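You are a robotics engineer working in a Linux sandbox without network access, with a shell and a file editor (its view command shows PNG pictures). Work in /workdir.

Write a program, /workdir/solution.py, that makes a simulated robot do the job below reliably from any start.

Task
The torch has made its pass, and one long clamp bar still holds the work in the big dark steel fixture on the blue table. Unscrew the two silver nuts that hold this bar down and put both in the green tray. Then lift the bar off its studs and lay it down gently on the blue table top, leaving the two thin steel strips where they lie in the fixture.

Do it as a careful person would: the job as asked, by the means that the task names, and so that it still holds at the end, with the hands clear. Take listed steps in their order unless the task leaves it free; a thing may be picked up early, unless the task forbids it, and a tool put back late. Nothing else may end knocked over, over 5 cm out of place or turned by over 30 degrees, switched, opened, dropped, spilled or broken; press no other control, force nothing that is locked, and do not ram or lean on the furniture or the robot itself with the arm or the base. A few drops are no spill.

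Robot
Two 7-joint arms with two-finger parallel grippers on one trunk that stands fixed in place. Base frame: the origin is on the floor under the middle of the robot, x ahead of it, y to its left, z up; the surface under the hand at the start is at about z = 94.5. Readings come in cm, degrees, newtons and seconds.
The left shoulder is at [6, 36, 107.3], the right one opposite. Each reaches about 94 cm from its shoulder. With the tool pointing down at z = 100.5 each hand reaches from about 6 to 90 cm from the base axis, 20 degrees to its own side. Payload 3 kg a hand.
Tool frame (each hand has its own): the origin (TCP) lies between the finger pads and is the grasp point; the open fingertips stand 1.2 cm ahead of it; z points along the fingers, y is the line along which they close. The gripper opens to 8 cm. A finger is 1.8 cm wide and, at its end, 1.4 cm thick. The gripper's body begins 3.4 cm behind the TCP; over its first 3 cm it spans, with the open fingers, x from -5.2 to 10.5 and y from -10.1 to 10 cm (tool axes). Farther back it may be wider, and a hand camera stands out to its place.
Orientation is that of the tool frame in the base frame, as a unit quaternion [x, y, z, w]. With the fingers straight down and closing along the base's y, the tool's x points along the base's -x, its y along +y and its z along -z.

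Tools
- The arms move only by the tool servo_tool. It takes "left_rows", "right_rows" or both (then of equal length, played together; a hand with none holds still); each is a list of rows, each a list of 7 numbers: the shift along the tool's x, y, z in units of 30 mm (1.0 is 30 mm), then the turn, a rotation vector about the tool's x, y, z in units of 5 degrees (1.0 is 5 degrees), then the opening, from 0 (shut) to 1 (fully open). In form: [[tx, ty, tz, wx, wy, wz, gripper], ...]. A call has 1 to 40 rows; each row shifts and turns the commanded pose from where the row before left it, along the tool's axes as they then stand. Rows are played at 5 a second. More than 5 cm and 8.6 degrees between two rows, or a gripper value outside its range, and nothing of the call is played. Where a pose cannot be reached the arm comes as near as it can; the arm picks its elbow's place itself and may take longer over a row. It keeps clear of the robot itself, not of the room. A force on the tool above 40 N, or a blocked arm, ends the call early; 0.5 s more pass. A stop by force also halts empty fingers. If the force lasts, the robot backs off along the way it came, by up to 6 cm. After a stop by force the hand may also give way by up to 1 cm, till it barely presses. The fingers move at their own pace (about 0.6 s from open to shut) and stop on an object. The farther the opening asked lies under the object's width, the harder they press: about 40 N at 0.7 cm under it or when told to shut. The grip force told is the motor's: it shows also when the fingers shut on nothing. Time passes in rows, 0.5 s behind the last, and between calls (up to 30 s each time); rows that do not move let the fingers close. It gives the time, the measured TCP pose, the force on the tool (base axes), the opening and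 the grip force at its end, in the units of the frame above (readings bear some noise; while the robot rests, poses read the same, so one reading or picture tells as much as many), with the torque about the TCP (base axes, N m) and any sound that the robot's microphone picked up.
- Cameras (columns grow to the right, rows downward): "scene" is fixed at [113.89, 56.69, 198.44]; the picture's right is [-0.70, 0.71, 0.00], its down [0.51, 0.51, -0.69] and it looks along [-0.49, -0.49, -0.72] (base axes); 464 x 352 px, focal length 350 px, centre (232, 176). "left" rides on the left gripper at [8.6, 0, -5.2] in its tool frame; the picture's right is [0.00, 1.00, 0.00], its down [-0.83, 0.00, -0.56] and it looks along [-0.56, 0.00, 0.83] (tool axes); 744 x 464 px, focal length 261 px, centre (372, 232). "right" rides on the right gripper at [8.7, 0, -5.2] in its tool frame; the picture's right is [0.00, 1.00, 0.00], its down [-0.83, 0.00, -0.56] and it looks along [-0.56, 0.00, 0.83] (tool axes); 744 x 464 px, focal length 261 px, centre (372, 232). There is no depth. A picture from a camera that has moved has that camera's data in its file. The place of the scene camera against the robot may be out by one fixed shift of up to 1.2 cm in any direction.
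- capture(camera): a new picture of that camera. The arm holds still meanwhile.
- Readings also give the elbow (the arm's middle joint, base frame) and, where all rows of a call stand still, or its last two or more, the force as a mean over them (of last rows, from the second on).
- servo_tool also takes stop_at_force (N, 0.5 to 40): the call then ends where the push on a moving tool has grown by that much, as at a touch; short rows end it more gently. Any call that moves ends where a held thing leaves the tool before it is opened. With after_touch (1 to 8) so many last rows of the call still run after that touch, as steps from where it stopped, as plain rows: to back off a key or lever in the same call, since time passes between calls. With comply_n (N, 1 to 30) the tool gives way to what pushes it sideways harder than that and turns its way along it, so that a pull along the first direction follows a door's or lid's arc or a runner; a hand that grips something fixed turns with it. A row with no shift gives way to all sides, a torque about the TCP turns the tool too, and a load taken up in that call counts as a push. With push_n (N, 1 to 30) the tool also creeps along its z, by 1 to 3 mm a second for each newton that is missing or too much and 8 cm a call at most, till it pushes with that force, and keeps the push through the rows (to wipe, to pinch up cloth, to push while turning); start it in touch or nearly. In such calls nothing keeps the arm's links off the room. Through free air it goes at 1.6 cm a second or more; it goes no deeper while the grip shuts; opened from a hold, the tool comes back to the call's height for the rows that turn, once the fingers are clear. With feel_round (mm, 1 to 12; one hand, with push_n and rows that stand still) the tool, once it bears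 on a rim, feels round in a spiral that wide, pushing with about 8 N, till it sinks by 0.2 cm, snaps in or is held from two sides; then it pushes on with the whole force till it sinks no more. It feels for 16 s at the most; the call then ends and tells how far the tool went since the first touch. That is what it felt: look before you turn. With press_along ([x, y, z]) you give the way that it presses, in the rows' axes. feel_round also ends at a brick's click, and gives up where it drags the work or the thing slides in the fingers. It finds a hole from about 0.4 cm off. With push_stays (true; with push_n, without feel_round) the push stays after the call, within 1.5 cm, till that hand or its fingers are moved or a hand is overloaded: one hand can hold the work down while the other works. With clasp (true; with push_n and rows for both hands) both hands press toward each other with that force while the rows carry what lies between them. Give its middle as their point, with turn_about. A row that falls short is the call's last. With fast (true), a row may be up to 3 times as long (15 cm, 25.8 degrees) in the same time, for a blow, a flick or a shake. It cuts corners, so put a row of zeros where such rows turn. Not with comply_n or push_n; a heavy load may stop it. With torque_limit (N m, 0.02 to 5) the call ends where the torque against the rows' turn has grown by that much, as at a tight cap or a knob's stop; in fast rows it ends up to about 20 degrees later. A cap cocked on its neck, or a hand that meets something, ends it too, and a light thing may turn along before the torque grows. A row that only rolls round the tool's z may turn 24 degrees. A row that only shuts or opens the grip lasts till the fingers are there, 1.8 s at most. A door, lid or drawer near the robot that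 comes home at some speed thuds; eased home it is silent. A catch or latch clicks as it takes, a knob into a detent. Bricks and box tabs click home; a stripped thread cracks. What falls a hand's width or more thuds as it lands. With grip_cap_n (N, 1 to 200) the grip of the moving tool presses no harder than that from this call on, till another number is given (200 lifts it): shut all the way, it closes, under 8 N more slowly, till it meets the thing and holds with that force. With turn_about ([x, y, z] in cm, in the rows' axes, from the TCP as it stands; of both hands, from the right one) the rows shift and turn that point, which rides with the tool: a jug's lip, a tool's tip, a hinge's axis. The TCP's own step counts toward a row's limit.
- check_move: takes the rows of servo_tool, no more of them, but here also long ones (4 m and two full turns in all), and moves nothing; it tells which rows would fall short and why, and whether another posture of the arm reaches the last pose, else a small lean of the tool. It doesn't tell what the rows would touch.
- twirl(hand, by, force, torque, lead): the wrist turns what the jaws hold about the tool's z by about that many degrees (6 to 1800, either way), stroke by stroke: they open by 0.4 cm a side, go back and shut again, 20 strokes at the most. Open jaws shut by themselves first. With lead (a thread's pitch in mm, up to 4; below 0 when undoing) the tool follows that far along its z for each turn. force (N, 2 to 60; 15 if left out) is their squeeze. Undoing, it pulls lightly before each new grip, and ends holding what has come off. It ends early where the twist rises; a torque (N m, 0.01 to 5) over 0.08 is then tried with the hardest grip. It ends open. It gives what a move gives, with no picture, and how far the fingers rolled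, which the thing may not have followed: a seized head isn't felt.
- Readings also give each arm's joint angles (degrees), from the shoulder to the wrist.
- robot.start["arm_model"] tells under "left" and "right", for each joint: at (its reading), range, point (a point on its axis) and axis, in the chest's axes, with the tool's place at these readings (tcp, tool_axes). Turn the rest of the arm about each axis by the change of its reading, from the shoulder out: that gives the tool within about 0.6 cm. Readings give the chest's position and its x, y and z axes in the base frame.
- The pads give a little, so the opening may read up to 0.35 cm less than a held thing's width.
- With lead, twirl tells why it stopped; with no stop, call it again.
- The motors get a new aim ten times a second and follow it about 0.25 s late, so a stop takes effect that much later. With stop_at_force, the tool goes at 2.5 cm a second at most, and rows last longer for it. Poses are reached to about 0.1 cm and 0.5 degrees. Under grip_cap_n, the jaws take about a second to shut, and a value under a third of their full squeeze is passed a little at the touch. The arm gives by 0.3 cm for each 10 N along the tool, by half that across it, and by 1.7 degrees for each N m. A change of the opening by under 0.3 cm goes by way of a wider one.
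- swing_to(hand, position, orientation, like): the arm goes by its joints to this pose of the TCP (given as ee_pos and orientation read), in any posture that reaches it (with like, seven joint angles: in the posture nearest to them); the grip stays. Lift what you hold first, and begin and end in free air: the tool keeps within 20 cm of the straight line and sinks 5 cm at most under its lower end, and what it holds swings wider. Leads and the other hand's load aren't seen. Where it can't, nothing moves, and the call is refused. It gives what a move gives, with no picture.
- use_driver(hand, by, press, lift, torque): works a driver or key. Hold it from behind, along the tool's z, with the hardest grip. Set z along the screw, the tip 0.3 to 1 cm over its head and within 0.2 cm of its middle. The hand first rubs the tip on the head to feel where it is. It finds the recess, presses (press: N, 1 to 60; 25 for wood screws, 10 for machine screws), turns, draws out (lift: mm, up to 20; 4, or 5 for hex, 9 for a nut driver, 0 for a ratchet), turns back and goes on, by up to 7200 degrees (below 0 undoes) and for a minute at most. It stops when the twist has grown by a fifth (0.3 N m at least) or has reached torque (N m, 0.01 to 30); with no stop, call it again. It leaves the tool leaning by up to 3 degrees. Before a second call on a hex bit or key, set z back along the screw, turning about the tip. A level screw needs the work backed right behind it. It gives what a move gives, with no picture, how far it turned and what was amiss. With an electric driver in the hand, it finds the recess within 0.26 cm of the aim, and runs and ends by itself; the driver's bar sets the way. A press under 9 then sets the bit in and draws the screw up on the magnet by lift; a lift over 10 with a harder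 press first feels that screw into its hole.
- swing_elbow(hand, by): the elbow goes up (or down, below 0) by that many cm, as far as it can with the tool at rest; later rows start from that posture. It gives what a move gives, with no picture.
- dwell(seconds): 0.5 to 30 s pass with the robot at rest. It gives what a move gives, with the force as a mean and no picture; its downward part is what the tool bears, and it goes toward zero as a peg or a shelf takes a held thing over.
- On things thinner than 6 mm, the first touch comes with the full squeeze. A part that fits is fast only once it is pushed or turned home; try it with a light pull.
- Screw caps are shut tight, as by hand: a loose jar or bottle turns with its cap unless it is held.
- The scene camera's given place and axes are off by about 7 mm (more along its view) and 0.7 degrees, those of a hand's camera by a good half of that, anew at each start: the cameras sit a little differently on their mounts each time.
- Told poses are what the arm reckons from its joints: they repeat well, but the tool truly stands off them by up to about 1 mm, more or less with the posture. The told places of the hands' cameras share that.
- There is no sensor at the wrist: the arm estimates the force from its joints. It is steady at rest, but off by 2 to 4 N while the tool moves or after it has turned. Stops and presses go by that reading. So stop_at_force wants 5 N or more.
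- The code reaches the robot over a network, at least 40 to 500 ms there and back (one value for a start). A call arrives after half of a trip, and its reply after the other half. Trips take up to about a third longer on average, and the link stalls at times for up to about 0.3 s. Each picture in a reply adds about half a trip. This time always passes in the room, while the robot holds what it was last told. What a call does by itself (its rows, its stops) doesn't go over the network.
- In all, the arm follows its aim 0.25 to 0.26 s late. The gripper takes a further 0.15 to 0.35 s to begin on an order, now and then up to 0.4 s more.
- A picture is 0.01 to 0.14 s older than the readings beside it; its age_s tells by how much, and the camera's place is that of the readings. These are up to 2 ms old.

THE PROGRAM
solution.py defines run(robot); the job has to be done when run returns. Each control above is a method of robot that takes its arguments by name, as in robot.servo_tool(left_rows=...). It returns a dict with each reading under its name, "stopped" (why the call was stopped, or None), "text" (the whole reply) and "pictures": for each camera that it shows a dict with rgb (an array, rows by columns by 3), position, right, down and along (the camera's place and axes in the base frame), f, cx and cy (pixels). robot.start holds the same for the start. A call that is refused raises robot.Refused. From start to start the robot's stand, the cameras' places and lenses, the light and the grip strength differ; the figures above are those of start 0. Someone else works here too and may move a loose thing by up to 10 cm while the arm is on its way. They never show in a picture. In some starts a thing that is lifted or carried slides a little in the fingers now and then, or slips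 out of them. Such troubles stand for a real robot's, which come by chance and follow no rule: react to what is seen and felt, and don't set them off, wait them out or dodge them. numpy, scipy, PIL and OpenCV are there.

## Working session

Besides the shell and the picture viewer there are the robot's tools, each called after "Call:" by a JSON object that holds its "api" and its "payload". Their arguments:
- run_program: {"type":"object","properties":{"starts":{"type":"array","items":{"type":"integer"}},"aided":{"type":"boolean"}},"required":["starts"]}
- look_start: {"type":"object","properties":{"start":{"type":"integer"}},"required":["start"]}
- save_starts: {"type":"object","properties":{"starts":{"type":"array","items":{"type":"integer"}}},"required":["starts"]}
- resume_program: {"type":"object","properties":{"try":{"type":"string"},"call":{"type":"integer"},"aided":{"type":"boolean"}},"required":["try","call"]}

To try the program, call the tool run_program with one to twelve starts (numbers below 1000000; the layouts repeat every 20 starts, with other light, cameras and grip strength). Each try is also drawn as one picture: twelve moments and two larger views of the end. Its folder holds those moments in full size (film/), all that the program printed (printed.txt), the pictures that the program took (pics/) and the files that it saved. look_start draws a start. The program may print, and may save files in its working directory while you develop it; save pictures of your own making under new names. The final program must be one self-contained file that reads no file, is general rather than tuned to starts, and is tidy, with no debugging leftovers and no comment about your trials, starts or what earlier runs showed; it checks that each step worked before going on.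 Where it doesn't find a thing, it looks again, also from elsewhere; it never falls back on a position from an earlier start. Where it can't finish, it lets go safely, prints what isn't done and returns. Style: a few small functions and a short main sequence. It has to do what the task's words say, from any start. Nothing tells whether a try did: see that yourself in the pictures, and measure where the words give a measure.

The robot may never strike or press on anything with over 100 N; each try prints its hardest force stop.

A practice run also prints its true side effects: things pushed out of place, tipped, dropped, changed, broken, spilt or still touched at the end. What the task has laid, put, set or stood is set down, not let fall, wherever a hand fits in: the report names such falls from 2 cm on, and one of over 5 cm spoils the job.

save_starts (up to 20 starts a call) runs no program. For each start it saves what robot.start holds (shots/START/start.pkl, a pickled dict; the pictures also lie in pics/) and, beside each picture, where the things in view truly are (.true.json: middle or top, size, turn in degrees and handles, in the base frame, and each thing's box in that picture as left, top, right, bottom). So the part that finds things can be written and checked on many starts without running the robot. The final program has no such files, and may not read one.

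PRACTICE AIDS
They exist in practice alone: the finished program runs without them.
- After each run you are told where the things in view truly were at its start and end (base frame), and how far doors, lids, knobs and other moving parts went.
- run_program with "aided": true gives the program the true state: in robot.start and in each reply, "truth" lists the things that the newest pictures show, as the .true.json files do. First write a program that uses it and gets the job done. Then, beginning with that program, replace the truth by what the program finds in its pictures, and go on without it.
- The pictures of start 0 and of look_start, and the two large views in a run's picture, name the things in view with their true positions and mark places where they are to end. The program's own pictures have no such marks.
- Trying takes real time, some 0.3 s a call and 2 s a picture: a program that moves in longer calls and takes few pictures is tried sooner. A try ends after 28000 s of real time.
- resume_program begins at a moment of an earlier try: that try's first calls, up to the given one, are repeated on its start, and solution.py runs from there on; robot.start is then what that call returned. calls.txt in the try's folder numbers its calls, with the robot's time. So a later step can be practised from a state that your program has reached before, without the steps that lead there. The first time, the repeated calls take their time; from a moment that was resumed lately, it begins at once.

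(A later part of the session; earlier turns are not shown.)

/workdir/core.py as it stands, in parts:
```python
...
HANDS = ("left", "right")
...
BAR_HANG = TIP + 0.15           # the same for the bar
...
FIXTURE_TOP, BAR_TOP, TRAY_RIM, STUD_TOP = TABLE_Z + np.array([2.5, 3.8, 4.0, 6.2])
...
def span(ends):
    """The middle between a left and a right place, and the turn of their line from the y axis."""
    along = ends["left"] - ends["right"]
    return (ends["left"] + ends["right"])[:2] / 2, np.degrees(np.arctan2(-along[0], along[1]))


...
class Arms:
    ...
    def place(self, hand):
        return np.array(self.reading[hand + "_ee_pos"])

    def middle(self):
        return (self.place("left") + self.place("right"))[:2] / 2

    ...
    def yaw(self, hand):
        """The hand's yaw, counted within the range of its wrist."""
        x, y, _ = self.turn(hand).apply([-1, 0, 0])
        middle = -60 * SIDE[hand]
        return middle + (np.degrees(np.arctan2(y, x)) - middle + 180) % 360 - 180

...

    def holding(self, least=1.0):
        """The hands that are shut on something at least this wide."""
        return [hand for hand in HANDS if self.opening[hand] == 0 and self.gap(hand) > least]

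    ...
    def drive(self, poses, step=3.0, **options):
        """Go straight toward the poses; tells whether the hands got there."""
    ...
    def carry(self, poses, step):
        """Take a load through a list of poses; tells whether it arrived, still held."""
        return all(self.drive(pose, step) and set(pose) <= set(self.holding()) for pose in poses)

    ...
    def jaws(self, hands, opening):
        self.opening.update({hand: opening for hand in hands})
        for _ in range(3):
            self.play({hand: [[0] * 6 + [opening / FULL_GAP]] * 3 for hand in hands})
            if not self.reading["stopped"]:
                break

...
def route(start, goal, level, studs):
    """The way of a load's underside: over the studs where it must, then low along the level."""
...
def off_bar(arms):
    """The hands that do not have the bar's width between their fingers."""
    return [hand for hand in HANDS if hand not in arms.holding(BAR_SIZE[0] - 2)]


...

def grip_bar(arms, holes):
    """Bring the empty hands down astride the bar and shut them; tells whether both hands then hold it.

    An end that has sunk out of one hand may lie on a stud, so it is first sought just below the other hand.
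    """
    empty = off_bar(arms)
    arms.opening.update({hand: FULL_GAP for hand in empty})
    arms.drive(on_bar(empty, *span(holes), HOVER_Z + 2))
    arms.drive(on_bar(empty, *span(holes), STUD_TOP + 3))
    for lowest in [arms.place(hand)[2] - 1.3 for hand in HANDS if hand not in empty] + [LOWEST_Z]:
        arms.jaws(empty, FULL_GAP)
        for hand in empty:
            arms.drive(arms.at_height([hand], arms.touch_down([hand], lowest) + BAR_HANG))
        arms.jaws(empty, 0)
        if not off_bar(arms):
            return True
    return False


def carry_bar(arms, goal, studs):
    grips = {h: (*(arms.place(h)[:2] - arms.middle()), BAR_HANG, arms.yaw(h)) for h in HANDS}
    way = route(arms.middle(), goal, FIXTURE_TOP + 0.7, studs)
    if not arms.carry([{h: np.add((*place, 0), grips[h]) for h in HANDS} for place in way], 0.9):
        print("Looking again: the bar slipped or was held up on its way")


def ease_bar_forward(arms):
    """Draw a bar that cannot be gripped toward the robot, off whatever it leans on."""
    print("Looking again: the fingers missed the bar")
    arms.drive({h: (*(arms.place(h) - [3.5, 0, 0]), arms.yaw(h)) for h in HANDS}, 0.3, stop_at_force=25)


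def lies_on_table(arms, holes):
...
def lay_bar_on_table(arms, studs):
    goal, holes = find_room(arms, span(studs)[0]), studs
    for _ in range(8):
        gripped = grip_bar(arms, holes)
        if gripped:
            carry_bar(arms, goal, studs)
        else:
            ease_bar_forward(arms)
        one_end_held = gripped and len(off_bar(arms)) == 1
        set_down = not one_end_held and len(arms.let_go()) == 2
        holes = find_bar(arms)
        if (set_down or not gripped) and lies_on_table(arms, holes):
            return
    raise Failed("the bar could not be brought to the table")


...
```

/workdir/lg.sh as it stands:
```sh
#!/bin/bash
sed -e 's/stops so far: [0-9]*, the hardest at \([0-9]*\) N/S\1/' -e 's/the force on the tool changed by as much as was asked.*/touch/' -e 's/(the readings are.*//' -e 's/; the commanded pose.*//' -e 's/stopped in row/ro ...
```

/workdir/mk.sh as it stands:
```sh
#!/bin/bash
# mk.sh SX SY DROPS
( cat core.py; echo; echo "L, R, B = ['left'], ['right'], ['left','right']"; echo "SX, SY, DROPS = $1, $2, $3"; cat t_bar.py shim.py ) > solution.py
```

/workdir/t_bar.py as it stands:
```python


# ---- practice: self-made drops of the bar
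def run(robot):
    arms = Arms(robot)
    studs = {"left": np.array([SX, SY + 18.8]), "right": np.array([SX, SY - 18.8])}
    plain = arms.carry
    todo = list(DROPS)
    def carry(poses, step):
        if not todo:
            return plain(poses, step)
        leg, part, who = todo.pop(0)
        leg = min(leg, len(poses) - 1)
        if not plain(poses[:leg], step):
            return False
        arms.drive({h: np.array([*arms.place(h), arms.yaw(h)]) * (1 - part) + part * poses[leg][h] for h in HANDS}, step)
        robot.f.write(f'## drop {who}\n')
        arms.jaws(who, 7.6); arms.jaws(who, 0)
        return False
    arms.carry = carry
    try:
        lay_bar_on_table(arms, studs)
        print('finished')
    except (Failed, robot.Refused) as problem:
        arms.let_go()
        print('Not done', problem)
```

```bash
cd /workdir && ./lg.sh 018_start27 | sed -n '25,100p'
```

```text
17 l t898 [46.63, 13.77, 99.11] -90 F[-0.2, 0.4, -10.9] gap 7.0 20  
17 r t898 [46.56, -12.19, 99.0] 90 F[0.9, -0.2, -11.1] gap 7.0 20  
18 l t900 [38.66, 13.79, 99.02] -90 F[1.1, -1.2, -10.6] gap 7.0 20  
18 r t900 [38.58, -12.18, 99.03] 90 F[0.7, 2.4, -12.0] gap 7.0 20  
## drop ['left', 'right']
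19 l t902 [38.61, 13.84, 99.04] -90 F[1.2, 1.3, -0.5] gap 7.59 0  
19 r t902 [38.54, -12.25, 99.03] 90 F[0.2, -0.9, -0.1] gap 7.59 0  
20 l t904 [38.62, 13.86, 99.05] -90 F[2.2, 1.8, -1.3] gap 0.0 15  
20 r t904 [38.49, -12.25, 99.02] 90 F[-0.8, -0.1, 0.5] gap 0.0 16  
21 l t905 [38.59, 13.8, 110.58] -90 F[1.5, 1.8, -0.2] gap 0.0 15  
21 r t905 [38.54, -12.21, 110.54] 90 F[1.2, 0.7, -0.8] gap 0.0 16  
22 l t907 [38.63, 13.81, 110.53] -90 F[0.9, 1.9, 0.3] gap 7.95 0  
22 r t907 [38.49, -12.22, 110.52] 90 F[-0.2, -0.4, -0.8] gap 7.95 0  
23 l t908 [38.64, 13.83, 112.42] -90 F[1.6, 1.2, 0.4] gap 7.95 0  
23 r t908 [38.53, -12.21, 112.5] 90 F[1.1, -0.2, -1.0] gap 7.95 0  
24 l t909 [38.53, 13.72, 112.54] -90 F[1.6, 0.9, 0.0] gap 7.95 0  
24 r t909 [38.51, -12.22, 112.46] 90 F[0.0, -0.7, -0.9] gap 7.95 0  
25 cap left []
26 cap right []
27 l t911 [36.22, 14.17, 112.45] -90 F[0.0, 0.3, -1.7] gap 7.95 0  
27 r t911 [36.47, -11.91, 112.48] 90 F[0.2, 0.0, -0.9] gap 7.95 0  
28 l t912 [36.3, 14.07, 103.77] -90 F[0.3, 0.7, -0.7] gap 7.95 0  
28 r t912 [36.44, -11.88, 103.74] 91 F[-0.3, 0.0, 1.0] gap 7.95 0  
29 l t914 [36.3, 14.08, 103.76] -90 F[1.4, 0.1, -1.1] gap 7.95 0  
29 r t914 [36.47, -11.89, 103.75] 91 F[0.7, -0.1, -0.6] gap 7.95 0  
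30 l t919 [36.36, 14.04, 98.23] -90 F[-0.8, 0.4, 1.9] gap 7.95 0 T row 25 (left hand): touch
31 l t920 [36.37, 14.05, 98.23] -90 F[-0.3, 1.4, 1.1] gap 7.95 0 T row 3 (left hand): touch
32 l t921 [36.33, 14.04, 98.32] -90 F[-0.2, 1.1, -0.4] gap 7.95 0  
33 r t927 [36.47, -11.9, 98.18] 91 F[0.3, 0.4, 0.1] gap 7.95 0 T row 25 (right hand): touch
34 r t928 [36.52, -11.9, 98.18] 90 F[-0.8, 0.1, -0.1] gap 7.99 1 T row 3 (right hand): touch
35 r t929 [36.42, -11.9, 98.28] 90 F[-1.1, -1.2, 0.0] gap 7.95 0  
36 l t931 [36.33, 14.04, 98.32] -90 F[0.2, 1.1, -1.4] gap 0.0 15  
36 r t931 [36.42, -11.9, 98.28] 90 F[-1.5, -1.1, 0.3] gap 0.0 16  
37 l t934 [32.84, 13.97, 98.31] -90 F[-0.2, 0.6, 1.1] gap 0.0 16 T 
37 r t934 [32.99, -11.97, 98.35] 91 F[1.5, 1.1, 0.3] gap 0.0 16 T 
38 l t936 [32.82, 14.01, 110.56] -90 F[-1.6, 1.2, 0.8] gap 0.0 16  
38 r t936 [32.9, -11.95, 110.52] 91 F[0.5, 1.2, -0.7] gap 0.0 16  
39 l t938 [32.84, 14.05, 110.53] -90 F[-2.4, 1.6, 1.0] gap 7.95 0  
39 r t938 [32.96, -11.95, 110.49] 91 F[0.8, 0.9, 0.0] gap 7.99 0  
40 l t938 [32.86, 14.01, 112.53] -90 F[-0.7, 0.2, 0.5] gap 7.95 0  
40 r t938 [33.05, -11.97, 112.47] 91 F[0.5, 0.4, -1.3] gap 7.99 0  
41 l t939 [32.86, 14.05, 112.5] -90 F[-0.7, 0.8, 1.6] gap 7.95 0  
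41 r t939 [32.8, -11.93, 112.54] 90 F[0.3, 0.2, -0.7] gap 7.99 0  
42 cap left []
43 cap right []
44 l t943 [32.85, 14.04, 112.51] -90 F[-1.5, 0.6, 1.1] gap 0.0 16  
44 r t943 [32.8, -11.93, 112.55] 90 F[0.5, 1.3, -0.4] gap 0.0 15  
45 l t944 [36.32, 14.07, 103.68] -90 F[-0.9, -0.9, 0.9] gap 0.0 16  
45 r t944 [36.49, -11.95, 103.73] 90 F[-0.2, 0.6, 0.2] gap 0.0 15  
46 l t951 [36.36, 14.03, 96.74] -90 F[0.8, -0.1, 1.8] gap 0.0 15 T row 30 (left hand): touch
46 r t951 [36.52, -12.08, 96.7] 90 F[0.5, 0.3, 0.3] gap 0.0 15 T row 30 (left hand): touch
47 l t952 [36.35, 14.03, 96.74] -90 F[1.2, 0.3, -1.2] gap 0.0 16 T row 3 (left hand): touch
47 r t952 [36.52, -12.08, 96.7] 90 F[-0.2, -0.9, 0.9] gap 0.0 15 T row 3 (left hand): touch
48 l t954 [36.33, 14.04, 112.52] -90 F[1.1, 1.5, -1.6] gap 0.0 16  
48 r t954 [36.48, -11.97, 112.49] 90 F[1.6, 0.8, -0.1] gap 0.0 15  
```

```bash
cd /workdir && python - <<'E'
s=open('core.py').read()
old=s[s.index('def carry_bar('):s.index('def ease_bar_forward(')]
new='''def carry_bar(arms, goal, studs):
    """Carry the bar toward the goal for as long as both hands hold it."""
    for _ in range(3):
        grips = {h: (*(arms.place(h)[:2] - arms.middle()), BAR_HANG, arms.yaw(h)) for h in HANDS}
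        way = route(arms.middle(), goal, FIXTURE_TOP + 0.7, studs)
        if arms.carry([{h: np.add((*place, 0), grips[h]) for h in HANDS} for place in way], 0.9):
            return
        print("Trying again: the bar slipped or was held up on its way")
        if off_bar(arms):
            return


'''
s=s.replace(old,new)
open('core.py','w').write(s)
t=open('t_bar.py').read()
t=t.replace("arms.jaws(who, 7.6); arms.jaws(who, 0)","arms.jaws(who, 7.6); arms.drive({h: (*(arms.place(h) + [0, 0, 1.3]), arms.yaw(h)) for h in who}); arms.jaws(who, 0)")
open('t_bar.py','w').write(t)
E
./mk.sh 52.6 0.8 "[(1,0.45,L)]"
```

```text
(no output)
```

Call:
{"api": "resume_program", "payload": {"try": "runs/013_start27", "call": 100}}

```text
start 27: the program ran to its end; ended at 961 s after 58 calls; force stops 0; side effects: none; picture: runs/019_start27/film.png
truly, at the start (base frame, cm): steel clamping fixture middle [57.6, 0.8, 97.6], turned -90.0 degrees; clamp bar middle [52.6, 0.8, 97.8], turned -90.0 degrees; blue table top [58.0, 0.0, 94.5], turned -90.0 degrees; steel coupon middle [53.8, 0.8, 97.1], turned -90.0 degrees; steel coupon middle [61.4, 0.8, 97.1], turned -90.0 degrees; red weld button middle [75.9, 47.6, 108.8], slid to -0.0 (shut 0.0, open 0.5); cover glass drawer middle [59.0, 51.4, 104.7], slid to -0.0 (shut 0.0, open 8.2); flange nut middle [52.6, 19.6, 99.0], turned -90.0 degrees; flange nut middle [52.6, -18.0, 99.0], turned -90.0 degrees; laser welding torch middle [82.9, 53.3, 105.8], turned -99.0 degrees; jig bolt middle [86.2, -3.3, 97.4], turned -90.0 degrees
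truly, at the end (base frame, cm): steel clamping fixture middle [57.6, 0.8, 97.6], turned -90.0 degrees; clamp bar middle [32.2, 0.6, 95.0], turned -90.0 degrees; blue table top [58.0, 0.0, 94.5], turned -90.0 degrees; steel coupon middle [53.8, 0.8, 97.1], turned -90.0 degrees; steel coupon middle [61.4, 0.8, 97.1], turned -90.0 degrees; flange nut middle [40.2, -39.1, 95.6], turned -43.0 degrees; green finished work tray middle [40.5, -43.0, 96.5], turned -90.0 degrees; flange nut middle [40.0, -47.1, 95.6], turned -30.0 degrees
truly, parts that move: red weld button slides from 0 (shut) to 5 (open) mm: -0 at the start, -0 to -0 on the way, -0 at the end; cover glass drawer slides from 0 (shut) to 82 (open) mm: -0 at the start, -0 to -0 on the way, -0 at the end
Trying again: the bar slipped or was held up on its way
finished
```

```bash
cd /workdir; ./mk.sh 52.6 0.8 "[(1,0.1,R),(1,0.85,L),(3,0.4,R)]"
```

```text
(no output)
```

Call:
{"api": "resume_program", "payload": {"try": "runs/013_start27", "call": 100}}

```text
start 27: the program ran to its end; ended at 1018 s after 99 calls; force stops 0; side effects: none; picture: runs/020_start27/film.png
truly, at the start (base frame, cm): steel clamping fixture middle [57.6, 0.8, 97.6], turned -90.0 degrees; clamp bar middle [52.6, 0.8, 97.8], turned -90.0 degrees; blue table top [58.0, 0.0, 94.5], turned -90.0 degrees; steel coupon middle [53.8, 0.8, 97.1], turned -90.0 degrees; steel coupon middle [61.4, 0.8, 97.1], turned -90.0 degrees; red weld button middle [75.9, 47.6, 108.8], slid to -0.0 (shut 0.0, open 0.5); cover glass drawer middle [59.0, 51.4, 104.7], slid to -0.0 (shut 0.0, open 8.2); flange nut middle [52.6, 19.6, 99.0], turned -90.0 degrees; flange nut middle [52.6, -18.0, 99.0], turned -90.0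 degrees; laser welding torch middle [82.9, 53.3, 105.8], turned -99.0 degrees; jig bolt middle [86.2, -3.3, 97.4], turned -90.0 degrees
truly, at the end (base frame, cm): steel clamping fixture middle [57.6, 0.8, 97.6], turned -90.0 degrees; clamp bar middle [32.2, 0.6, 95.0], turned -91.0 degrees; blue table top [58.0, 0.0, 94.5], turned -90.0 degrees; steel coupon middle [53.8, 0.8, 97.1], turned -90.0 degrees; steel coupon middle [61.4, 0.8, 97.1], turned -90.0 degrees; flange nut middle [40.2, -39.1, 95.6], turned -43.0 degrees; green finished work tray middle [40.5, -43.0, 96.5], turned -90.0 degrees; flange nut middle [40.0, -47.1, 95.6], turned -30.0 degrees
truly, parts that move: red weld button slides from 0 (shut) to 5 (open) mm: -0 at the start, -0 to -0 on the way, -0 at the end; cover glass drawer slides from 0 (shut) to 82 (open) mm: -0 at the start, -0 to -0 on the way, -0 at the end
Trying again: the bar slipped or was held up on its way
Trying again: the bar slipped or was held up on its way
Trying again: the bar slipped or was held up on its way
finished
```

```bash
cd /workdir; ./mk.sh 52.6 0.8 "[(3,0.6,L)]"
```

```text
(no output)
```

Call:
{"api": "resume_program", "payload": {"try": "runs/013_start27", "call": 100}}

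```text
start 27: the program ran to its end; ended at 965 s after 60 calls; force stops 0; side effects: none; picture: runs/021_start27/film.png
truly, at the start (base frame, cm): steel clamping fixture middle [57.6, 0.8, 97.6], turned -90.0 degrees; clamp bar middle [52.6, 0.8, 97.8], turned -90.0 degrees; blue table top [58.0, 0.0, 94.5], turned -90.0 degrees; steel coupon middle [53.8, 0.8, 97.1], turned -90.0 degrees; steel coupon middle [61.4, 0.8, 97.1], turned -90.0 degrees; red weld button middle [75.9, 47.6, 108.8], slid to -0.0 (shut 0.0, open 0.5); cover glass drawer middle [59.0, 51.4, 104.7], slid to -0.0 (shut 0.0, open 8.2); flange nut middle [52.6, 19.6, 99.0], turned -90.0 degrees; flange nut middle [52.6, -18.0, 99.0], turned -90.0 degrees; laser welding torch middle [82.9, 53.3, 105.8], turned -99.0 degrees; jig bolt middle [86.2, -3.3, 97.4], turned -90.0 degrees
truly, at the end (base frame, cm): steel clamping fixture middle [57.6, 0.8, 97.6], turned -90.0 degrees; clamp bar middle [32.1, 0.5, 95.0], turned -90.0 degrees; blue table top [58.0, 0.0, 94.5], turned -90.0 degrees; steel coupon middle [53.8, 0.8, 97.1], turned -90.0 degrees; steel coupon middle [61.4, 0.8, 97.1], turned -90.0 degrees; flange nut middle [40.2, -39.1, 95.6], turned -43.0 degrees; green finished work tray middle [40.5, -43.0, 96.5], turned -90.0 degrees; flange nut middle [40.0, -47.1, 95.6], turned -30.0 degrees
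truly, parts that move: red weld button slides from 0 (shut) to 5 (open) mm: -0 at the start, -0 to -0 on the way, -0 at the end; cover glass drawer slides from 0 (shut) to 82 (open) mm: -0 at the start, -0 to -0 on the way, -0 at the end
Trying again: the bar slipped or was held up on its way
finished
```

```bash
cd /workdir; ./mk.sh 52.6 0.8 "[(3,0.85,R)]"
```

```text
(no output)
```

Call:
{"api": "resume_program", "payload": {"try": "runs/013_start27", "call": 100}}

```text
start 27: the program ran to its end; ended at 976 s after 66 calls; force stops 1, the hardest at 40 N; side effects: none; picture: runs/022_start27/film.png
truly, at the start (base frame, cm): steel clamping fixture middle [57.6, 0.8, 97.6], turned -90.0 degrees; clamp bar middle [52.6, 0.8, 97.8], turned -90.0 degrees; blue table top [58.0, 0.0, 94.5], turned -90.0 degrees; steel coupon middle [53.8, 0.8, 97.1], turned -90.0 degrees; steel coupon middle [61.4, 0.8, 97.1], turned -90.0 degrees; red weld button middle [75.9, 47.6, 108.8], slid to -0.0 (shut 0.0, open 0.5); cover glass drawer middle [59.0, 51.4, 104.7], slid to -0.0 (shut 0.0, open 8.2); flange nut middle [52.6, 19.6, 99.0], turned -90.0 degrees; flange nut middle [52.6, -18.0, 99.0], turned -90.0 degrees; laser welding torch middle [82.9, 53.3, 105.8], turned -99.0 degrees; jig bolt middle [86.2, -3.3, 97.4], turned -90.0 degrees
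truly, at the end (base frame, cm): steel clamping fixture middle [57.6, 0.8, 97.6], turned -90.0 degrees; clamp bar middle [32.1, 0.8, 95.0], turned -90.0 degrees; blue table top [58.0, 0.0, 94.5], turned -90.0 degrees; steel coupon middle [53.8, 0.8, 97.1], turned -90.0 degrees; steel coupon middle [61.4, 0.8, 97.1], turned -90.0 degrees; flange nut middle [40.2, -39.1, 95.6], turned -43.0 degrees; green finished work tray middle [40.5, -43.0, 96.5], turned -90.0 degrees; flange nut middle [40.0, -47.1, 95.6], turned -30.0 degrees
truly, parts that move: red weld button slides from 0 (shut) to 5 (open) mm: -0 at the start, -0 to -0 on the way, -0 at the end; cover glass drawer slides from 0 (shut) to 82 (open) mm: -0 at the start, -0 to -0 on the way, -0 at the end
Trying again: the bar slipped or was held up on its way
finished
```

```bash
cd /workdir && ./lg.sh 021_start27 | sed -n '26,62p'; echo; echo ======; ./lg.sh 022_start27 | sed -n '26,85p'
```

```text
17 r t898 [46.58, -12.3, 99.05] 90 F[0.2, 1.3, -11.3] gap 7.0 20  
18 l t901 [37.89, 13.8, 99.04] -90 F[-0.5, -2.5, -9.5] gap 7.0 20  
18 r t901 [37.87, -12.37, 98.97] 90 F[2.4, 2.1, -11.7] gap 7.0 20  
## drop ['left']
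19 l t903 [37.96, 13.85, 99.09] -90 F[0.1, 1.0, -1.2] gap 7.59 0  
20 l t904 [37.9, 13.83, 100.38] -90 F[1.3, 1.2, -1.6] gap 7.59 0  
21 l t906 [37.95, 13.81, 100.35] -90 F[0.5, 0.6, -1.1] gap 0.0 16  
22 l t908 [37.94, 13.79, 100.37] -90 F[-0.4, 1.0, 0.1] gap 7.99 0  
23 l t909 [37.97, 13.84, 112.58] -90 F[1.7, 0.3, -1.1] gap 7.99 0  
24 l t910 [37.9, 13.62, 112.45] -90 F[2.0, 1.1, -0.9] gap 7.99 0  
25 cap left []
26 l t912 [38.02, 14.07, 112.55] -90 F[1.1, 0.4, -1.6] gap 7.99 0  
27 l t913 [37.98, 14.06, 103.67] -90 F[2.1, -0.3, -1.3] gap 7.99 0  
28 l t914 [37.96, 14.01, 103.66] -90 F[2.0, 0.2, -1.4] gap 7.99 0  
29 l t920 [37.97, 13.97, 98.24] -90 F[-1.1, 0.4, 1.3] gap 7.99 0 T row 25 (left hand): touch
30 r t921 [37.85, -12.4, 98.83] 90 F[-0.2, 0.2, -13.6] gap 7.06 20  
31 l t922 [38.03, 13.97, 98.22] -90 F[-0.6, 0.5, 1.9] gap 7.99 0 T row 3 (left hand): touch
32 r t923 [37.88, -12.41, 98.72] 90 F[0.1, 0.8, -14.0] gap 7.03 20  
33 l t924 [37.93, 14.07, 98.33] -90 F[-0.7, -0.7, 0.3] gap 7.99 0  
34 l t926 [37.89, 14.07, 98.29] -90 F[-4.2, -1.4, -0.7] gap 7.06 20  
35 l t926 [37.96, 14.1, 98.68] -90 F[-1.7, -2.2, -12.4] gap 7.03 19  
35 r t926 [37.91, -12.39, 99.16] 90 F[0.7, 1.1, -11.8] gap 7.03 20  
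36 l t928 [32.05, 14.02, 99.43] -90 F[0.1, -0.9, -13.7] gap 7.03 20  
36 r t928 [32.1, -12.49, 99.0] 90 F[0.4, 0.3, -11.9] gap 7.06 20  
37 l t932 [32.04, 13.94, 96.3] -90 F[-1.1, 2.5, -8.3] gap 7.03 19 T row 15 (left hand): touch
37 r t932 [32.07, -12.54, 96.21] 90 F[0.1, 0.7, -10.5] gap 7.03 20 T row 15 (left hand): touch
38 l t933 [32.04, 13.94, 96.3] -90 F[-1.2, 1.7, -8.2] gap 7.03 20  
38 r t933 [32.07, -12.54, 96.21] 90 F[-0.3, 1.0, -10.9] gap 7.03 20  
39 l t934 [32.01, 13.94, 96.28] -90 F[-2.9, -1.2, -9.3] gap 7.03 19 T row 3 (left hand): touch
39 r t934 [32.07, -12.54, 96.19] 90 F[1.9, 1.8, -10.5] gap 7.03 20 T row 3 (left hand): touch
40 l t936 [32.03, 13.94, 96.29] -90 F[-2.6, -1.1, -9.9] gap 7.03 20  
40 r t936 [32.08, -12.54, 96.21] 90 F[1.8, 1.0, -8.3] gap 7.03 20  
41 l t937 [32.03, 13.93, 96.26] -90 F[-2.0, -1.0, -9.6] gap 7.03 20 T row 2 (left hand): touch
42 l t938 [32.03, 13.93, 96.26] -90 F[-2.3, -0.9, -10.7] gap 7.0 19  
42 r t938 [32.1, -12.55, 96.21] 90 F[1.3, 1.6, -8.3] gap 7.0 20  
43 l t939 [32.07, 13.92, 96.26] -90 F[0.3, -1.7, -9.4] gap 7.0 19 T row 2 (left hand): touch
44 l t940 [32.07, 13.92, 96.26] -90 F[-0.5, -1.2, -8.5] gap 7.0 20  

======
17 r t898 [46.49, -12.21, 99.08] 90 F[0.7, 0.6, -11.2] gap 7.0 20  
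18 l t902 [34.38, 13.79, 99.13] -90 F[0.0, -5.6, -12.2] gap 7.0 20  
18 r t902 [34.25, -12.18, 99.11] 90 F[1.4, 5.4, -11.9] gap 7.0 20  
## drop ['right']
19 r t904 [34.22, -12.09, 99.04] 90 F[-0.1, 0.7, -0.5] gap 7.59 0  
20 r t905 [34.18, -12.36, 100.36] 90 F[0.5, 0.3, -0.7] gap 7.59 0  
21 r t907 [34.2, -12.33, 100.36] 91 F[-0.7, -0.1, -1.2] gap 0.0 16  
22 r t909 [34.17, -12.31, 100.34] 91 F[-0.9, -0.5, -0.8] gap 7.99 0  
23 r t911 [34.11, -12.29, 112.56] 91 F[-0.6, 0.2, -1.7] gap 7.99 0  
24 r t912 [34.31, -12.17, 112.45] 90 F[-1.1, -0.3, -1.4] gap 7.99 0  
25 cap right []
26 r t913 [34.14, -12.2, 112.59] 90 F[-0.7, 0.2, -1.7] gap 7.99 0  
27 r t914 [34.06, -12.2, 103.66] 89 F[-0.8, 0.4, -1.5] gap 7.99 0  
28 r t916 [34.06, -12.21, 103.68] 89 F[-0.9, 0.0, -1.5] gap 7.99 0  
29 r t921 [34.06, -12.24, 97.61] 89 F[-0.4, -0.2, 1.8] gap 7.99 0 T 
30 r t922 [34.03, -12.22, 97.82] 89 F[0.8, 0.3, -0.4] gap 7.99 0 T 
31 r t923 [34.06, -12.19, 97.89] 89 F[0.2, -0.2, -0.7] gap 7.99 0  
32 r t924 [33.98, -12.2, 97.89] 89 F[0.2, -0.3, -1.0] gap 0.0 12  
33 r t926 [34.01, -12.19, 97.92] 89 F[0.2, -0.9, -0.8] gap 7.99 0  
34 r t930 [34.05, -12.23, 95.73] 89 F[-0.1, 0.1, 0.3] gap 7.99 0 T row 12 (right hand): touch
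35 l t931 [34.29, 13.91, 98.91] -90 F[1.0, 1.8, -15.4] gap 7.0 20  
36 r t932 [34.08, -12.2, 95.72] 89 F[-0.4, 0.4, -0.5] gap 7.99 0 T row 3 (right hand): touch
37 l t933 [34.29, 13.92, 98.83] -90 F[2.0, 1.5, -15.6] gap 7.0 20  
38 r t934 [34.02, -12.19, 95.86] 89 F[0.8, 0.9, 0.3] gap 7.99 0  
39 r t936 [34.06, -12.19, 95.88] 89 F[4.8, 1.3, -0.5] gap 7.0 20  
40 l t937 [34.31, 13.95, 99.07] -91 F[-2.0, 4.8, -11.4] gap 7.0 20  
40 r t937 [34.01, -12.27, 98.99] 89 F[1.4, -0.8, -12.1] gap 7.0 20  
41 l t938 [32.16, 13.88, 99.03] -90 F[0.8, 5.0, -12.6] gap 7.0 21  
41 r t938 [31.98, -12.31, 99.11] 90 F[0.9, -4.0, -12.5] gap 7.0 20  
42 l t942 [32.14, 13.91, 96.1] -90 F[-1.4, 3.1, -9.7] gap 7.0 20 T row 15 (left hand): touch
42 r t942 [31.96, -12.28, 95.95] 90 F[-1.0, -1.9, -11.0] gap 7.0 20 T row 15 (left hand): touch
43 l t943 [32.14, 13.89, 96.09] -90 F[-2.0, 4.0, -8.8] gap 7.0 20  
43 r t943 [31.99, -12.31, 95.95] 90 F[0.0, -2.3, -11.4] gap 7.0 20  
44 l t944 [32.21, 13.87, 96.03] -90 F[-0.6, 3.7, -9.7] gap 7.0 20 T row 3 (left hand): touch
44 r t944 [31.99, -12.31, 95.73] 90 F[0.3, -5.0, -11.6] gap 7.0 20 T row 3 (left hand): touch
45 l t946 [32.21, 13.88, 96.03] -90 F[-1.2, 5.2, -9.1] gap 7.0 20  
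45 r t946 [32.0, -12.31, 95.75] 90 F[0.6, -5.1, -11.2] gap 7.0 20  
46 l t947 [32.21, 13.87, 96.03] -90 F[-0.6, -0.1, -9.7] gap 7.0 20 T row 3 (left hand): touch
47 l t948 [32.2, 13.83, 96.04] -90 F[-1.6, 1.9, -10.0] gap 7.0 20  
47 r t948 [32.01, -12.36, 95.77] 90 F[2.0, -2.6, -11.1] gap 7.0 20  
48 l t949 [32.2, 13.82, 96.06] -90 F[0.5, -0.7, -9.2] gap 7.0 20 T row 3 (left hand): touch
49 l t950 [32.2, 13.82, 96.06] -90 F[0.5, -1.1, -8.9] gap 7.0 20  
49 r t950 [32.01, -12.37, 95.8] 90 F[1.5, -0.7, -11.3] gap 7.0 20  
50 r t952 [32.02, -12.36, 95.76] 90 F[-0.5, 0.2, -11.0] gap 7.0 20 T row 3 (right hand): touch
51 l t953 [32.19, 13.83, 96.06] -90 F[1.8, -1.2, -9.2] gap 7.0 20  
51 r t953 [32.03, -12.36, 95.78] 90 F[-0.4, -0.2, -11.7] gap 7.0 20  
52 r t954 [32.02, -12.38, 95.74] 90 F[0.3, 1.7, -11.2] gap 7.0 20 T row 3 (right hand): touch
53 l t955 [32.19, 13.83, 96.06] -90 F[1.8, -0.8, -8.6] gap 7.0 20  
53 r t955 [32.03, -12.38, 95.76] 90 F[0.4, 1.8, -10.8] gap 7.0 20  
54 l t956 [32.22, 13.77, 96.11] -90 F[2.0, 0.6, 1.5] gap 7.99 0  S40 | row 1 (right hand): the force on the tool passed its limit at 40 N 
54 r t956 [32.04, -12.36, 95.79] 90 F[-0.5, 0.5, 0.1] gap 7.99 0  S40 | row 1 (right hand): the force on the tool passed its limit at 40 N 
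55 l t957 [32.2, 13.83, 96.04] -90 F[2.6, 0.0, 1.6] gap 7.99 0  S40
55 r t957 [32.06, -12.42, 95.76] 90 F[-0.4, 1.1, 0.1] gap 7.99 0  S40
56 l t958 [32.16, 13.87, 110.57] -90 F[2.5, -2.4, 1.2] gap 7.99 0  S40
56 r t958 [32.03, -12.45, 110.46] 90 F[-0.6, 1.4, -0.8] gap 7.99 0  S40
57 l t960 [32.17, 13.86, 110.52] -90 F[2.3, -2.5, 1.3] gap 7.99 0  S40
57 r t960 [32.04, -12.41, 110.44] 90 F[-1.5, 1.1, -0.7] gap 7.99 0  S40
58 l t960 [32.18, 13.87, 112.47] -90 F[2.2, -0.7, 1.9] gap 7.99 0  S40
58 r t960 [32.05, -12.38, 112.52] 90 F[-0.8, 0.4, 0.2] gap 7.99 0  S40
59 l t962 [32.06, 13.62, 112.49] -90 F[0.6, -1.9, 2.7] gap 7.99 0  S40
```

```bash
cd /workdir; ./mk.sh 52.6 0.8 "[(3,0.455,B)]"
```

```text
(no output)
```

Call:
{"api": "resume_program", "payload": {"try": "runs/013_start27", "call": 100}}

```text
start 27: the program ran to its end; ended at 955 s after 49 calls; force stops 0; side effects: none; picture: runs/023_start27/film.png
truly, at the start (base frame, cm): steel clamping fixture middle [57.6, 0.8, 97.6], turned -90.0 degrees; clamp bar middle [52.6, 0.8, 97.8], turned -90.0 degrees; blue table top [58.0, 0.0, 94.5], turned -90.0 degrees; steel coupon middle [53.8, 0.8, 97.1], turned -90.0 degrees; steel coupon middle [61.4, 0.8, 97.1], turned -90.0 degrees; red weld button middle [75.9, 47.6, 108.8], slid to -0.0 (shut 0.0, open 0.5); cover glass drawer middle [59.0, 51.4, 104.7], slid to -0.0 (shut 0.0, open 8.2); flange nut middle [52.6, 19.6, 99.0], turned -90.0 degrees; flange nut middle [52.6, -18.0, 99.0], turned -90.0 degrees; laser welding torch middle [82.9, 53.3, 105.8], turned -99.0 degrees; jig bolt middle [86.2, -3.3, 97.4], turned -90.0 degrees
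truly, at the end (base frame, cm): steel clamping fixture middle [57.6, 0.8, 97.6], turned -90.0 degrees; clamp bar middle [36.3, 0.9, 95.0], turned -92.0 degrees; blue table top [58.0, 0.0, 94.5], turned -90.0 degrees; steel coupon middle [53.8, 0.8, 97.1], turned -90.0 degrees; steel coupon middle [61.4, 0.8, 97.1], turned -90.0 degrees; flange nut middle [40.2, -39.1, 95.6], turned -43.0 degrees; green finished work tray middle [40.5, -43.0, 96.5], turned -90.0 degrees; flange nut middle [40.0, -47.1, 95.6], turned -30.0 degrees; cover glass drawer middle [59.0, 51.4, 104.7], slid to -0.0 (shut 0.0, open 8.2)
truly, parts that move: red weld button slides from 0 (shut) to 5 (open) mm: -0 at the start, -0 to -0 on the way, -0 at the end; cover glass drawer slides from 0 (shut) to 82 (open) mm: -0 at the start, -0 to -0 on the way, -0 at the end
Trying again: the bar slipped or was held up on its way
Looking again: the fingers missed the bar
finished
```

```bash
cd /workdir; ./mk.sh 52.6 0.8 "[(1,0.25,B)]"
```

```text
(no output)
```

Call:
{"api": "resume_program", "payload": {"try": "runs/013_start27", "call": 100}}

```text
start 27: the program ran to its end; ended at 998 s after 78 calls; force stops 0; side effects: none; picture: runs/024_start27/film.png
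truly, at the start (base frame, cm): steel clamping fixture middle [57.6, 0.8, 97.6], turned -90.0 degrees; clamp bar middle [52.6, 0.8, 97.8], turned -90.0 degrees; blue table top [58.0, 0.0, 94.5], turned -90.0 degrees; steel coupon middle [53.8, 0.8, 97.1], turned -90.0 degrees; steel coupon middle [61.4, 0.8, 97.1], turned -90.0 degrees; red weld button middle [75.9, 47.6, 108.8], slid to -0.0 (shut 0.0, open 0.5); cover glass drawer middle [59.0, 51.4, 104.7], slid to -0.0 (shut 0.0, open 8.2); flange nut middle [52.6, 19.6, 99.0], turned -90.0 degrees; flange nut middle [52.6, -18.0, 99.0], turned -90.0 degrees; laser welding torch middle [82.9, 53.3, 105.8], turned -99.0 degrees; jig bolt middle [86.2, -3.3, 97.4], turned -90.0 degrees
truly, at the end (base frame, cm): steel clamping fixture middle [57.6, 0.8, 97.6], turned -90.0 degrees; clamp bar middle [32.2, 0.4, 95.0], turned -87.0 degrees; blue table top [58.0, 0.0, 94.5], turned -90.0 degrees; steel coupon middle [53.9, 0.8, 97.1], turned -89.0 degrees; steel coupon middle [61.4, 0.8, 97.1], turned -90.0 degrees; flange nut middle [40.2, -39.1, 95.6], turned -43.0 degrees; green finished work tray middle [40.5, -43.0, 96.5], turned -90.0 degrees; flange nut middle [40.0, -47.1, 95.6], turned -30.0 degrees
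truly, parts that move: red weld button slides from 0 (shut) to 5 (open) mm: -0 at the start, -0 to -0 on the way, -0 at the end; cover glass drawer slides from 0 (shut) to 82 (open) mm: -0 at the start, -0 to -0 on the way, -0 at the end
Trying again: the bar slipped or was held up on its way
Trying again: the bar slipped or was held up on its way
finished
```

```bash
cd /workdir; ./lg.sh 023_start27 | sed -n '26,90p'; echo; echo ======; ./lg.sh 024_start27 | sed -n '22,85p'
```

```text
17 r t898 [46.61, -12.09, 99.02] 90 F[-2.3, -0.5, -11.1] gap 7.0 20  
18 l t901 [39.98, 13.73, 99.02] -90 F[2.8, 0.1, -11.2] gap 7.0 21  
18 r t901 [40.04, -12.08, 99.01] 90 F[-3.2, 1.5, -10.6] gap 7.0 20  
## drop ['left', 'right']
19 l t902 [39.93, 13.76, 99.05] -90 F[1.3, 0.9, -0.9] gap 7.59 0  
19 r t902 [40.06, -12.19, 99.01] 90 F[-0.7, -1.0, -0.6] gap 7.59 0  
20 l t903 [39.95, 13.79, 100.32] -90 F[2.1, 1.8, -1.9] gap 7.59 0  
20 r t903 [40.07, -12.11, 100.32] 90 F[-1.0, 0.0, -0.9] gap 7.59 0  
21 l t906 [39.94, 13.79, 100.33] -90 F[2.2, 1.5, -1.2] gap 0.0 16  
21 r t906 [40.07, -12.1, 100.33] 90 F[-1.0, 0.1, -0.2] gap 0.0 16  
22 l t907 [39.89, 13.8, 110.53] -90 F[0.0, 1.4, -0.9] gap 0.0 16  
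22 r t907 [40.06, -12.15, 110.51] 90 F[-0.3, -0.5, -1.1] gap 0.0 16  
23 l t909 [39.88, 13.8, 110.52] -90 F[0.2, 1.6, -0.7] gap 7.95 0  
23 r t909 [40.05, -12.14, 110.49] 90 F[0.0, -0.4, -1.1] gap 7.99 0  
24 l t910 [39.9, 13.75, 112.49] -90 F[1.0, 0.3, -2.2] gap 7.95 0  
24 r t910 [40.06, -12.17, 112.46] 90 F[0.4, 0.6, -0.4] gap 7.99 0  
25 l t910 [39.96, 13.88, 112.48] -90 F[1.0, 1.8, -1.1] gap 7.95 0  
25 r t910 [40.03, -12.14, 112.55] 90 F[-0.5, 0.2, -1.0] gap 7.99 0  
26 cap left []
27 cap right []
28 l t913 [38.36, 13.93, 112.47] -91 F[2.5, 0.9, -1.8] gap 7.95 0  
28 r t913 [37.96, -12.06, 112.41] 89 F[0.2, -0.6, -1.5] gap 7.99 0  
29 l t914 [38.26, 14.05, 103.74] -91 F[1.2, 0.5, -0.8] gap 7.95 0  
29 r t914 [37.96, -11.97, 103.73] 89 F[-0.2, 0.2, -0.2] gap 7.99 0  
30 l t915 [38.24, 14.06, 103.76] -91 F[1.0, 0.2, -0.3] gap 7.95 0  
30 r t915 [37.95, -11.96, 103.76] 89 F[-0.1, -0.4, -0.4] gap 7.99 0  
31 l t921 [38.26, 14.05, 98.21] -91 F[-0.2, 2.2, 0.2] gap 7.95 0 T row 25 (left hand): touch
32 l t922 [38.28, 14.03, 98.21] -91 F[-0.7, -0.4, 0.7] gap 7.99 0 T row 3 (left hand): touch
33 l t923 [38.22, 14.04, 98.36] -91 F[-0.2, -0.3, -0.2] gap 7.95 0  
34 r t928 [37.99, -11.97, 98.2] 89 F[-1.1, -0.9, 0.2] gap 7.99 0 T row 25 (right hand): touch
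35 r t930 [38.0, -11.97, 98.18] 89 F[-0.4, 0.1, 1.8] gap 7.99 0 T row 3 (right hand): touch
36 r t930 [37.93, -12.0, 98.28] 89 F[1.0, 0.4, 0.8] gap 7.99 0  
37 l t933 [38.24, 14.05, 98.36] -91 F[1.0, 0.9, -0.9] gap 0.0 16  
37 r t933 [37.95, -11.93, 98.33] 89 F[0.0, 0.1, -0.9] gap 0.0 14  
38 l t936 [34.69, 14.02, 98.35] -91 F[-2.0, 0.1, 2.2] gap 0.0 16 T 
38 r t936 [34.43, -11.91, 98.31] 89 F[0.7, 1.1, 1.2] gap 0.0 13 T 
39 l t938 [34.75, 14.12, 110.56] -91 F[-0.9, -1.7, 0.1] gap 0.0 16  
39 r t938 [34.43, -11.95, 110.53] 89 F[0.9, 1.1, 0.7] gap 0.0 13  
40 l t939 [34.72, 14.1, 110.56] -91 F[-1.5, -1.2, 0.3] gap 7.95 0  
40 r t939 [34.41, -11.95, 110.51] 89 F[0.5, 0.4, 0.5] gap 7.95 0  
41 l t940 [34.72, 14.12, 112.47] -91 F[-1.4, -1.4, 0.6] gap 7.95 0  
41 r t940 [34.41, -12.0, 112.51] 89 F[1.1, 0.6, 1.7] gap 7.95 0  
42 l t941 [34.66, 14.04, 112.44] -90 F[-1.2, -2.1, 0.7] gap 7.95 0  
42 r t941 [34.61, -11.88, 112.52] 90 F[0.4, 1.4, 0.8] gap 7.95 0  
43 cap left []
44 cap right []
45 l t944 [34.67, 14.03, 112.45] -90 F[-1.9, -1.9, 0.9] gap 0.0 14  
45 r t944 [34.6, -11.89, 112.51] 90 F[0.1, 1.6, 0.8] gap 0.0 15  
46 l t946 [36.72, 14.05, 103.77] -92 F[0.3, -0.3, 1.4] gap 0.0 14  
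46 r t946 [35.86, -11.89, 103.7] 88 F[0.2, -0.6, 1.4] gap 0.0 16  
47 l t952 [36.73, 14.02, 96.73] -92 F[1.1, -0.8, -0.3] gap 0.0 14 T row 30 (right hand): touch
47 r t952 [35.93, -11.91, 96.7] 88 F[0.1, -0.1, 0.3] gap 0.0 16 T row 30 (right hand): touch
48 l t954 [36.73, 14.02, 96.73] -92 F[-0.7, 0.8, 0.7] gap 0.0 14 T row 3 (right hand): touch
48 r t954 [35.93, -11.92, 96.7] 88 F[0.1, 1.3, 0.9] gap 0.0 16 T row 3 (right hand): touch
49 l t955 [36.69, 14.03, 112.5] -92 F[-2.8, 2.2, 1.3] gap 0.0 15  
49 r t955 [35.85, -11.91, 112.51] 88 F[-0.7, 0.0, -0.2] gap 0.0 16  

======
15 r t896 [52.54, -12.18, 102.71] 90 F[0.7, 1.8, -11.8] gap 7.0 20  
16 l t897 [51.12, 13.75, 102.72] -90 F[0.6, 1.6, -8.9] gap 7.0 20  
16 r t897 [51.04, -12.2, 102.73] 90 F[0.6, -1.1, -10.6] gap 7.0 20  
## drop ['left', 'right']
17 l t899 [51.13, 13.75, 102.73] -90 F[0.1, 0.4, 2.8] gap 7.59 0  
17 r t899 [51.06, -12.2, 102.75] 90 F[-0.5, 0.5, -0.4] gap 7.59 0  
18 l t899 [51.16, 13.7, 104.01] -90 F[1.1, 0.1, 1.8] gap 7.59 0  
18 r t899 [51.11, -12.16, 104.05] 90 F[0.1, 1.1, -0.7] gap 7.59 0  
19 l t902 [51.17, 13.71, 104.04] -90 F[0.7, 1.3, 2.8] gap 0.0 14  
19 r t902 [51.06, -12.14, 104.06] 90 F[-0.4, 0.5, 0.5] gap 0.0 13  
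20 l t903 [51.11, 13.76, 110.49] -90 F[1.7, 0.4, 2.3] gap 0.0 14  
20 r t903 [51.03, -12.13, 110.48] 90 F[-1.0, 0.8, 0.3] gap 0.0 12  
21 l t905 [51.13, 13.77, 110.48] -90 F[1.6, 0.1, 2.3] gap 7.95 0  
21 r t905 [51.04, -12.15, 110.51] 90 F[0.1, 1.5, 0.2] gap 7.95 0  
22 l t906 [51.18, 13.77, 112.46] -90 F[1.0, -0.1, 2.3] gap 7.95 0  
22 r t906 [51.08, -12.21, 112.48] 90 F[0.1, 0.8, -0.3] gap 7.95 0  
23 l t907 [51.03, 13.76, 112.5] -90 F[1.3, 0.9, 2.8] gap 7.95 0  
23 r t907 [51.01, -12.07, 112.51] 90 F[-0.6, 1.2, 0.0] gap 7.95 0  
24 cap left []
25 cap right []
26 l t909 [48.66, 13.89, 112.59] -87 F[-0.1, 0.1, 1.9] gap 7.95 0  
26 r t909 [50.01, -12.22, 112.56] 93 F[-0.6, 1.2, -0.3] gap 7.95 0  
27 l t910 [48.61, 13.76, 103.69] -87 F[0.3, 1.0, 2.8] gap 7.95 0  
27 r t910 [50.01, -12.08, 103.69] 93 F[-1.0, 1.0, 0.1] gap 7.95 0  
28 l t911 [48.64, 13.75, 103.69] -87 F[0.3, 1.2, 2.6] gap 7.95 0  
28 r t911 [50.03, -12.04, 103.66] 93 F[-0.3, 1.3, -1.0] gap 7.95 0  
29 l t917 [48.69, 13.73, 98.44] -87 F[0.5, 0.3, -1.3] gap 7.95 0 T row 24 (left hand): touch
30 l t918 [48.65, 13.72, 98.44] -87 F[0.7, 0.1, -0.3] gap 7.95 0 T row 3 (left hand): touch
31 l t919 [48.69, 13.71, 98.56] -87 F[0.7, -1.3, 0.4] gap 7.95 0  
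32 r t923 [50.01, -12.04, 99.22] 93 F[-0.2, -0.1, 1.9] gap 7.95 0 T row 21 (right hand): touch
33 r t925 [50.05, -12.01, 99.21] 93 F[-1.4, 1.2, 0.4] gap 7.95 0 T row 3 (right hand): touch
34 r t926 [50.0, -12.05, 99.34] 93 F[-0.5, -0.5, -0.3] gap 7.95 0  
35 l t928 [48.62, 13.72, 98.65] -87 F[-3.6, -0.3, 2.0] gap 5.15 20  
35 r t928 [49.91, -12.04, 99.4] 93 F[-3.5, -0.5, 2.1] gap 5.12 20  
36 l t929 [48.7, 13.75, 100.63] -87 F[-2.3, 1.2, 12.2] gap 0.99 20  row 4 (right hand): the held thing left the tool
36 r t929 [49.96, -12.02, 100.97] 93 F[-2.5, -0.7, 6.6] gap 0.99 20  row 4 (right hand): the held thing left the tool
37 l t930 [48.77, 13.76, 109.9] -87 F[0.9, -1.9, -11.6] gap 0.99 20  
37 r t930 [50.02, -12.02, 110.03] 93 F[-0.6, 2.6, -12.1] gap 0.99 20  
38 l t932 [48.7, 13.74, 109.95] -87 F[1.3, 0.4, 0.1] gap 7.99 0  
38 r t932 [49.99, -12.09, 110.05] 93 F[-1.1, 0.7, -1.0] gap 7.99 0  
39 l t933 [48.69, 13.73, 112.44] -87 F[0.6, -1.1, 0.1] gap 7.99 0  
39 r t933 [49.99, -12.02, 112.49] 93 F[1.0, 0.1, -1.7] gap 7.99 0  
40 l t934 [49.43, 13.87, 112.44] -90 F[-1.3, -1.8, -0.7] gap 7.99 0  
40 r t934 [49.43, -12.12, 112.53] 90 F[-0.3, 0.3, -1.3] gap 7.99 0  
41 cap left []
42 cap right []
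43 l t936 [44.5, 12.35, 112.59] -88 F[-2.0, 0.3, 0.3] gap 7.99 0  
43 r t936 [45.73, -13.74, 112.47] 92 F[1.4, -0.1, -0.9] gap 7.99 0  
44 l t938 [44.49, 12.29, 103.74] -87 F[-1.3, -1.5, 1.6] gap 7.99 0  
44 r t938 [45.48, -13.65, 103.73] 93 F[-0.4, -0.4, -1.0] gap 7.99 0  
45 l t939 [44.53, 12.3, 103.75] -87 F[-0.5, -1.1, 0.8] gap 7.99 0  
45 r t939 [45.52, -13.66, 103.74] 93 F[-0.3, 0.2, -1.4] gap 7.99 0  
46 l t944 [44.59, 12.24, 98.25] -87 F[-1.2, -0.2, -0.4] gap 7.99 0 T row 25 (left hand): touch
47 l t946 [44.51, 12.23, 98.22] -87 F[1.0, 0.5, 1.0] gap 7.95 0 T row 3 (left hand): touch
48 l t946 [44.51, 12.23, 98.38] -87 F[1.2, -0.2, -0.2] gap 7.99 0  
49 r t952 [45.55, -13.61, 98.2] 93 F[-0.3, -0.7, 2.2] gap 7.99 0 T row 25 (right hand): touch
50 r t953 [45.53, -13.62, 98.2] 93 F[1.2, 1.8, 0.1] gap 7.99 0 T row 3 (right hand): touch
51 r t954 [45.52, -13.62, 98.36] 93 F[0.3, 1.6, 1.4] gap 7.99 0  
52 l t956 [44.42, 12.23, 98.34] -87 F[-1.7, 0.1, 2.4] gap 7.0 20  
52 r t956 [45.54, -13.63, 98.4] 92 F[1.8, 0.9, -0.6] gap 7.0 20  
53 l t956 [44.48, 12.28, 98.62] -88 F[0.8, -0.8, -10.1] gap 7.0 20  
53 r t956 [45.46, -13.59, 98.67] 92 F[2.3, 1.6, -10.1] gap 7.0 20  
54 l t960 [31.5, 13.56, 99.43] -87 F[0.9, -2.4, -8.9] gap 7.0 20  
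54 r t960 [32.7, -12.28, 99.31] 93 F[1.6, 3.6, -12.0] gap 7.0 20  
```

```bash
cd /workdir && python - <<'E'
s=open('core.py').read()
s=s.replace("def holding(self, least=1.0):","def holding(self, least=0.5):")
s=s.replace("def grip_bar(arms, holes):","def grip_bar(arms, holes, studs):")
s=s.replace("""    An end that has sunk out of one hand may lie on a stud, so it is first sought just below the other hand.
    \"\"\"
""","""    An end that has sunk out of one hand may lie on a stud, so it is first sought just below the other hand.
    A loose bar that leans on the studs is not squeezed, as that would stand it on its edge.
    \"\"\"
""")
s=s.replace("""+ BAR_HANG))
        arms.jaws(empty, 0)
""","""+ BAR_HANG))
        if len(empty) == 2 and 1 < span(studs)[0][0] - span(holes)[0][0] < 4:
            break
        arms.jaws(empty, 0)
""")
s=s.replace("gripped = grip_bar(arms, holes)","gripped = grip_bar(arms, holes, studs)")
s=s.replace('print("Looking again: the fingers missed the bar")','print("Trying again: the bar could not be gripped where it lay")')
open('core.py','w').write(s)
E
./mk.sh 52.6 0.8 "[(1,0.25,B)]"
```

```text
(no output)
```

Call:
{"api": "resume_program", "payload": {"try": "runs/013_start27", "call": 100}}

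```text
start 27: the program ran to its end; ended at 972 s after 63 calls; force stops 0; side effects: none; picture: runs/025_start27/film.png
truly, at the start (base frame, cm): steel clamping fixture middle [57.6, 0.8, 97.6], turned -90.0 degrees; clamp bar middle [52.6, 0.8, 97.8], turned -90.0 degrees; blue table top [58.0, 0.0, 94.5], turned -90.0 degrees; steel coupon middle [53.8, 0.8, 97.1], turned -90.0 degrees; steel coupon middle [61.4, 0.8, 97.1], turned -90.0 degrees; red weld button middle [75.9, 47.6, 108.8], slid to -0.0 (shut 0.0, open 0.5); cover glass drawer middle [59.0, 51.4, 104.7], slid to -0.0 (shut 0.0, open 8.2); flange nut middle [52.6, 19.6, 99.0], turned -90.0 degrees; flange nut middle [52.6, -18.0, 99.0], turned -90.0 degrees; laser welding torch middle [82.9, 53.3, 105.8], turned -99.0 degrees; jig bolt middle [86.2, -3.3, 97.4], turned -90.0 degrees
truly, at the end (base frame, cm): steel clamping fixture middle [57.6, 0.8, 97.6], turned -90.0 degrees; clamp bar middle [32.1, 0.4, 95.0], turned -91.0 degrees; blue table top [58.0, 0.0, 94.5], turned -90.0 degrees; steel coupon middle [53.8, 0.8, 97.1], turned -90.0 degrees; steel coupon middle [61.4, 0.8, 97.1], turned -90.0 degrees; flange nut middle [40.2, -39.1, 95.6], turned -43.0 degrees; green finished work tray middle [40.5, -43.0, 96.5], turned -90.0 degrees; flange nut middle [40.0, -47.1, 95.6], turned -30.0 degrees
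truly, parts that move: red weld button slides from 0 (shut) to 5 (open) mm: -0 at the start, -0 to -0 on the way, -0 at the end; cover glass drawer slides from 0 (shut) to 82 (open) mm: -0 at the start, -0 to -0 on the way, -0 at the end
Trying again: the bar slipped or was held up on its way
finished
```

```bash
cd /workdir; ./mk.sh 52.6 0.8 "[(1,0.35,B)]"
```

```text
(no output)
```

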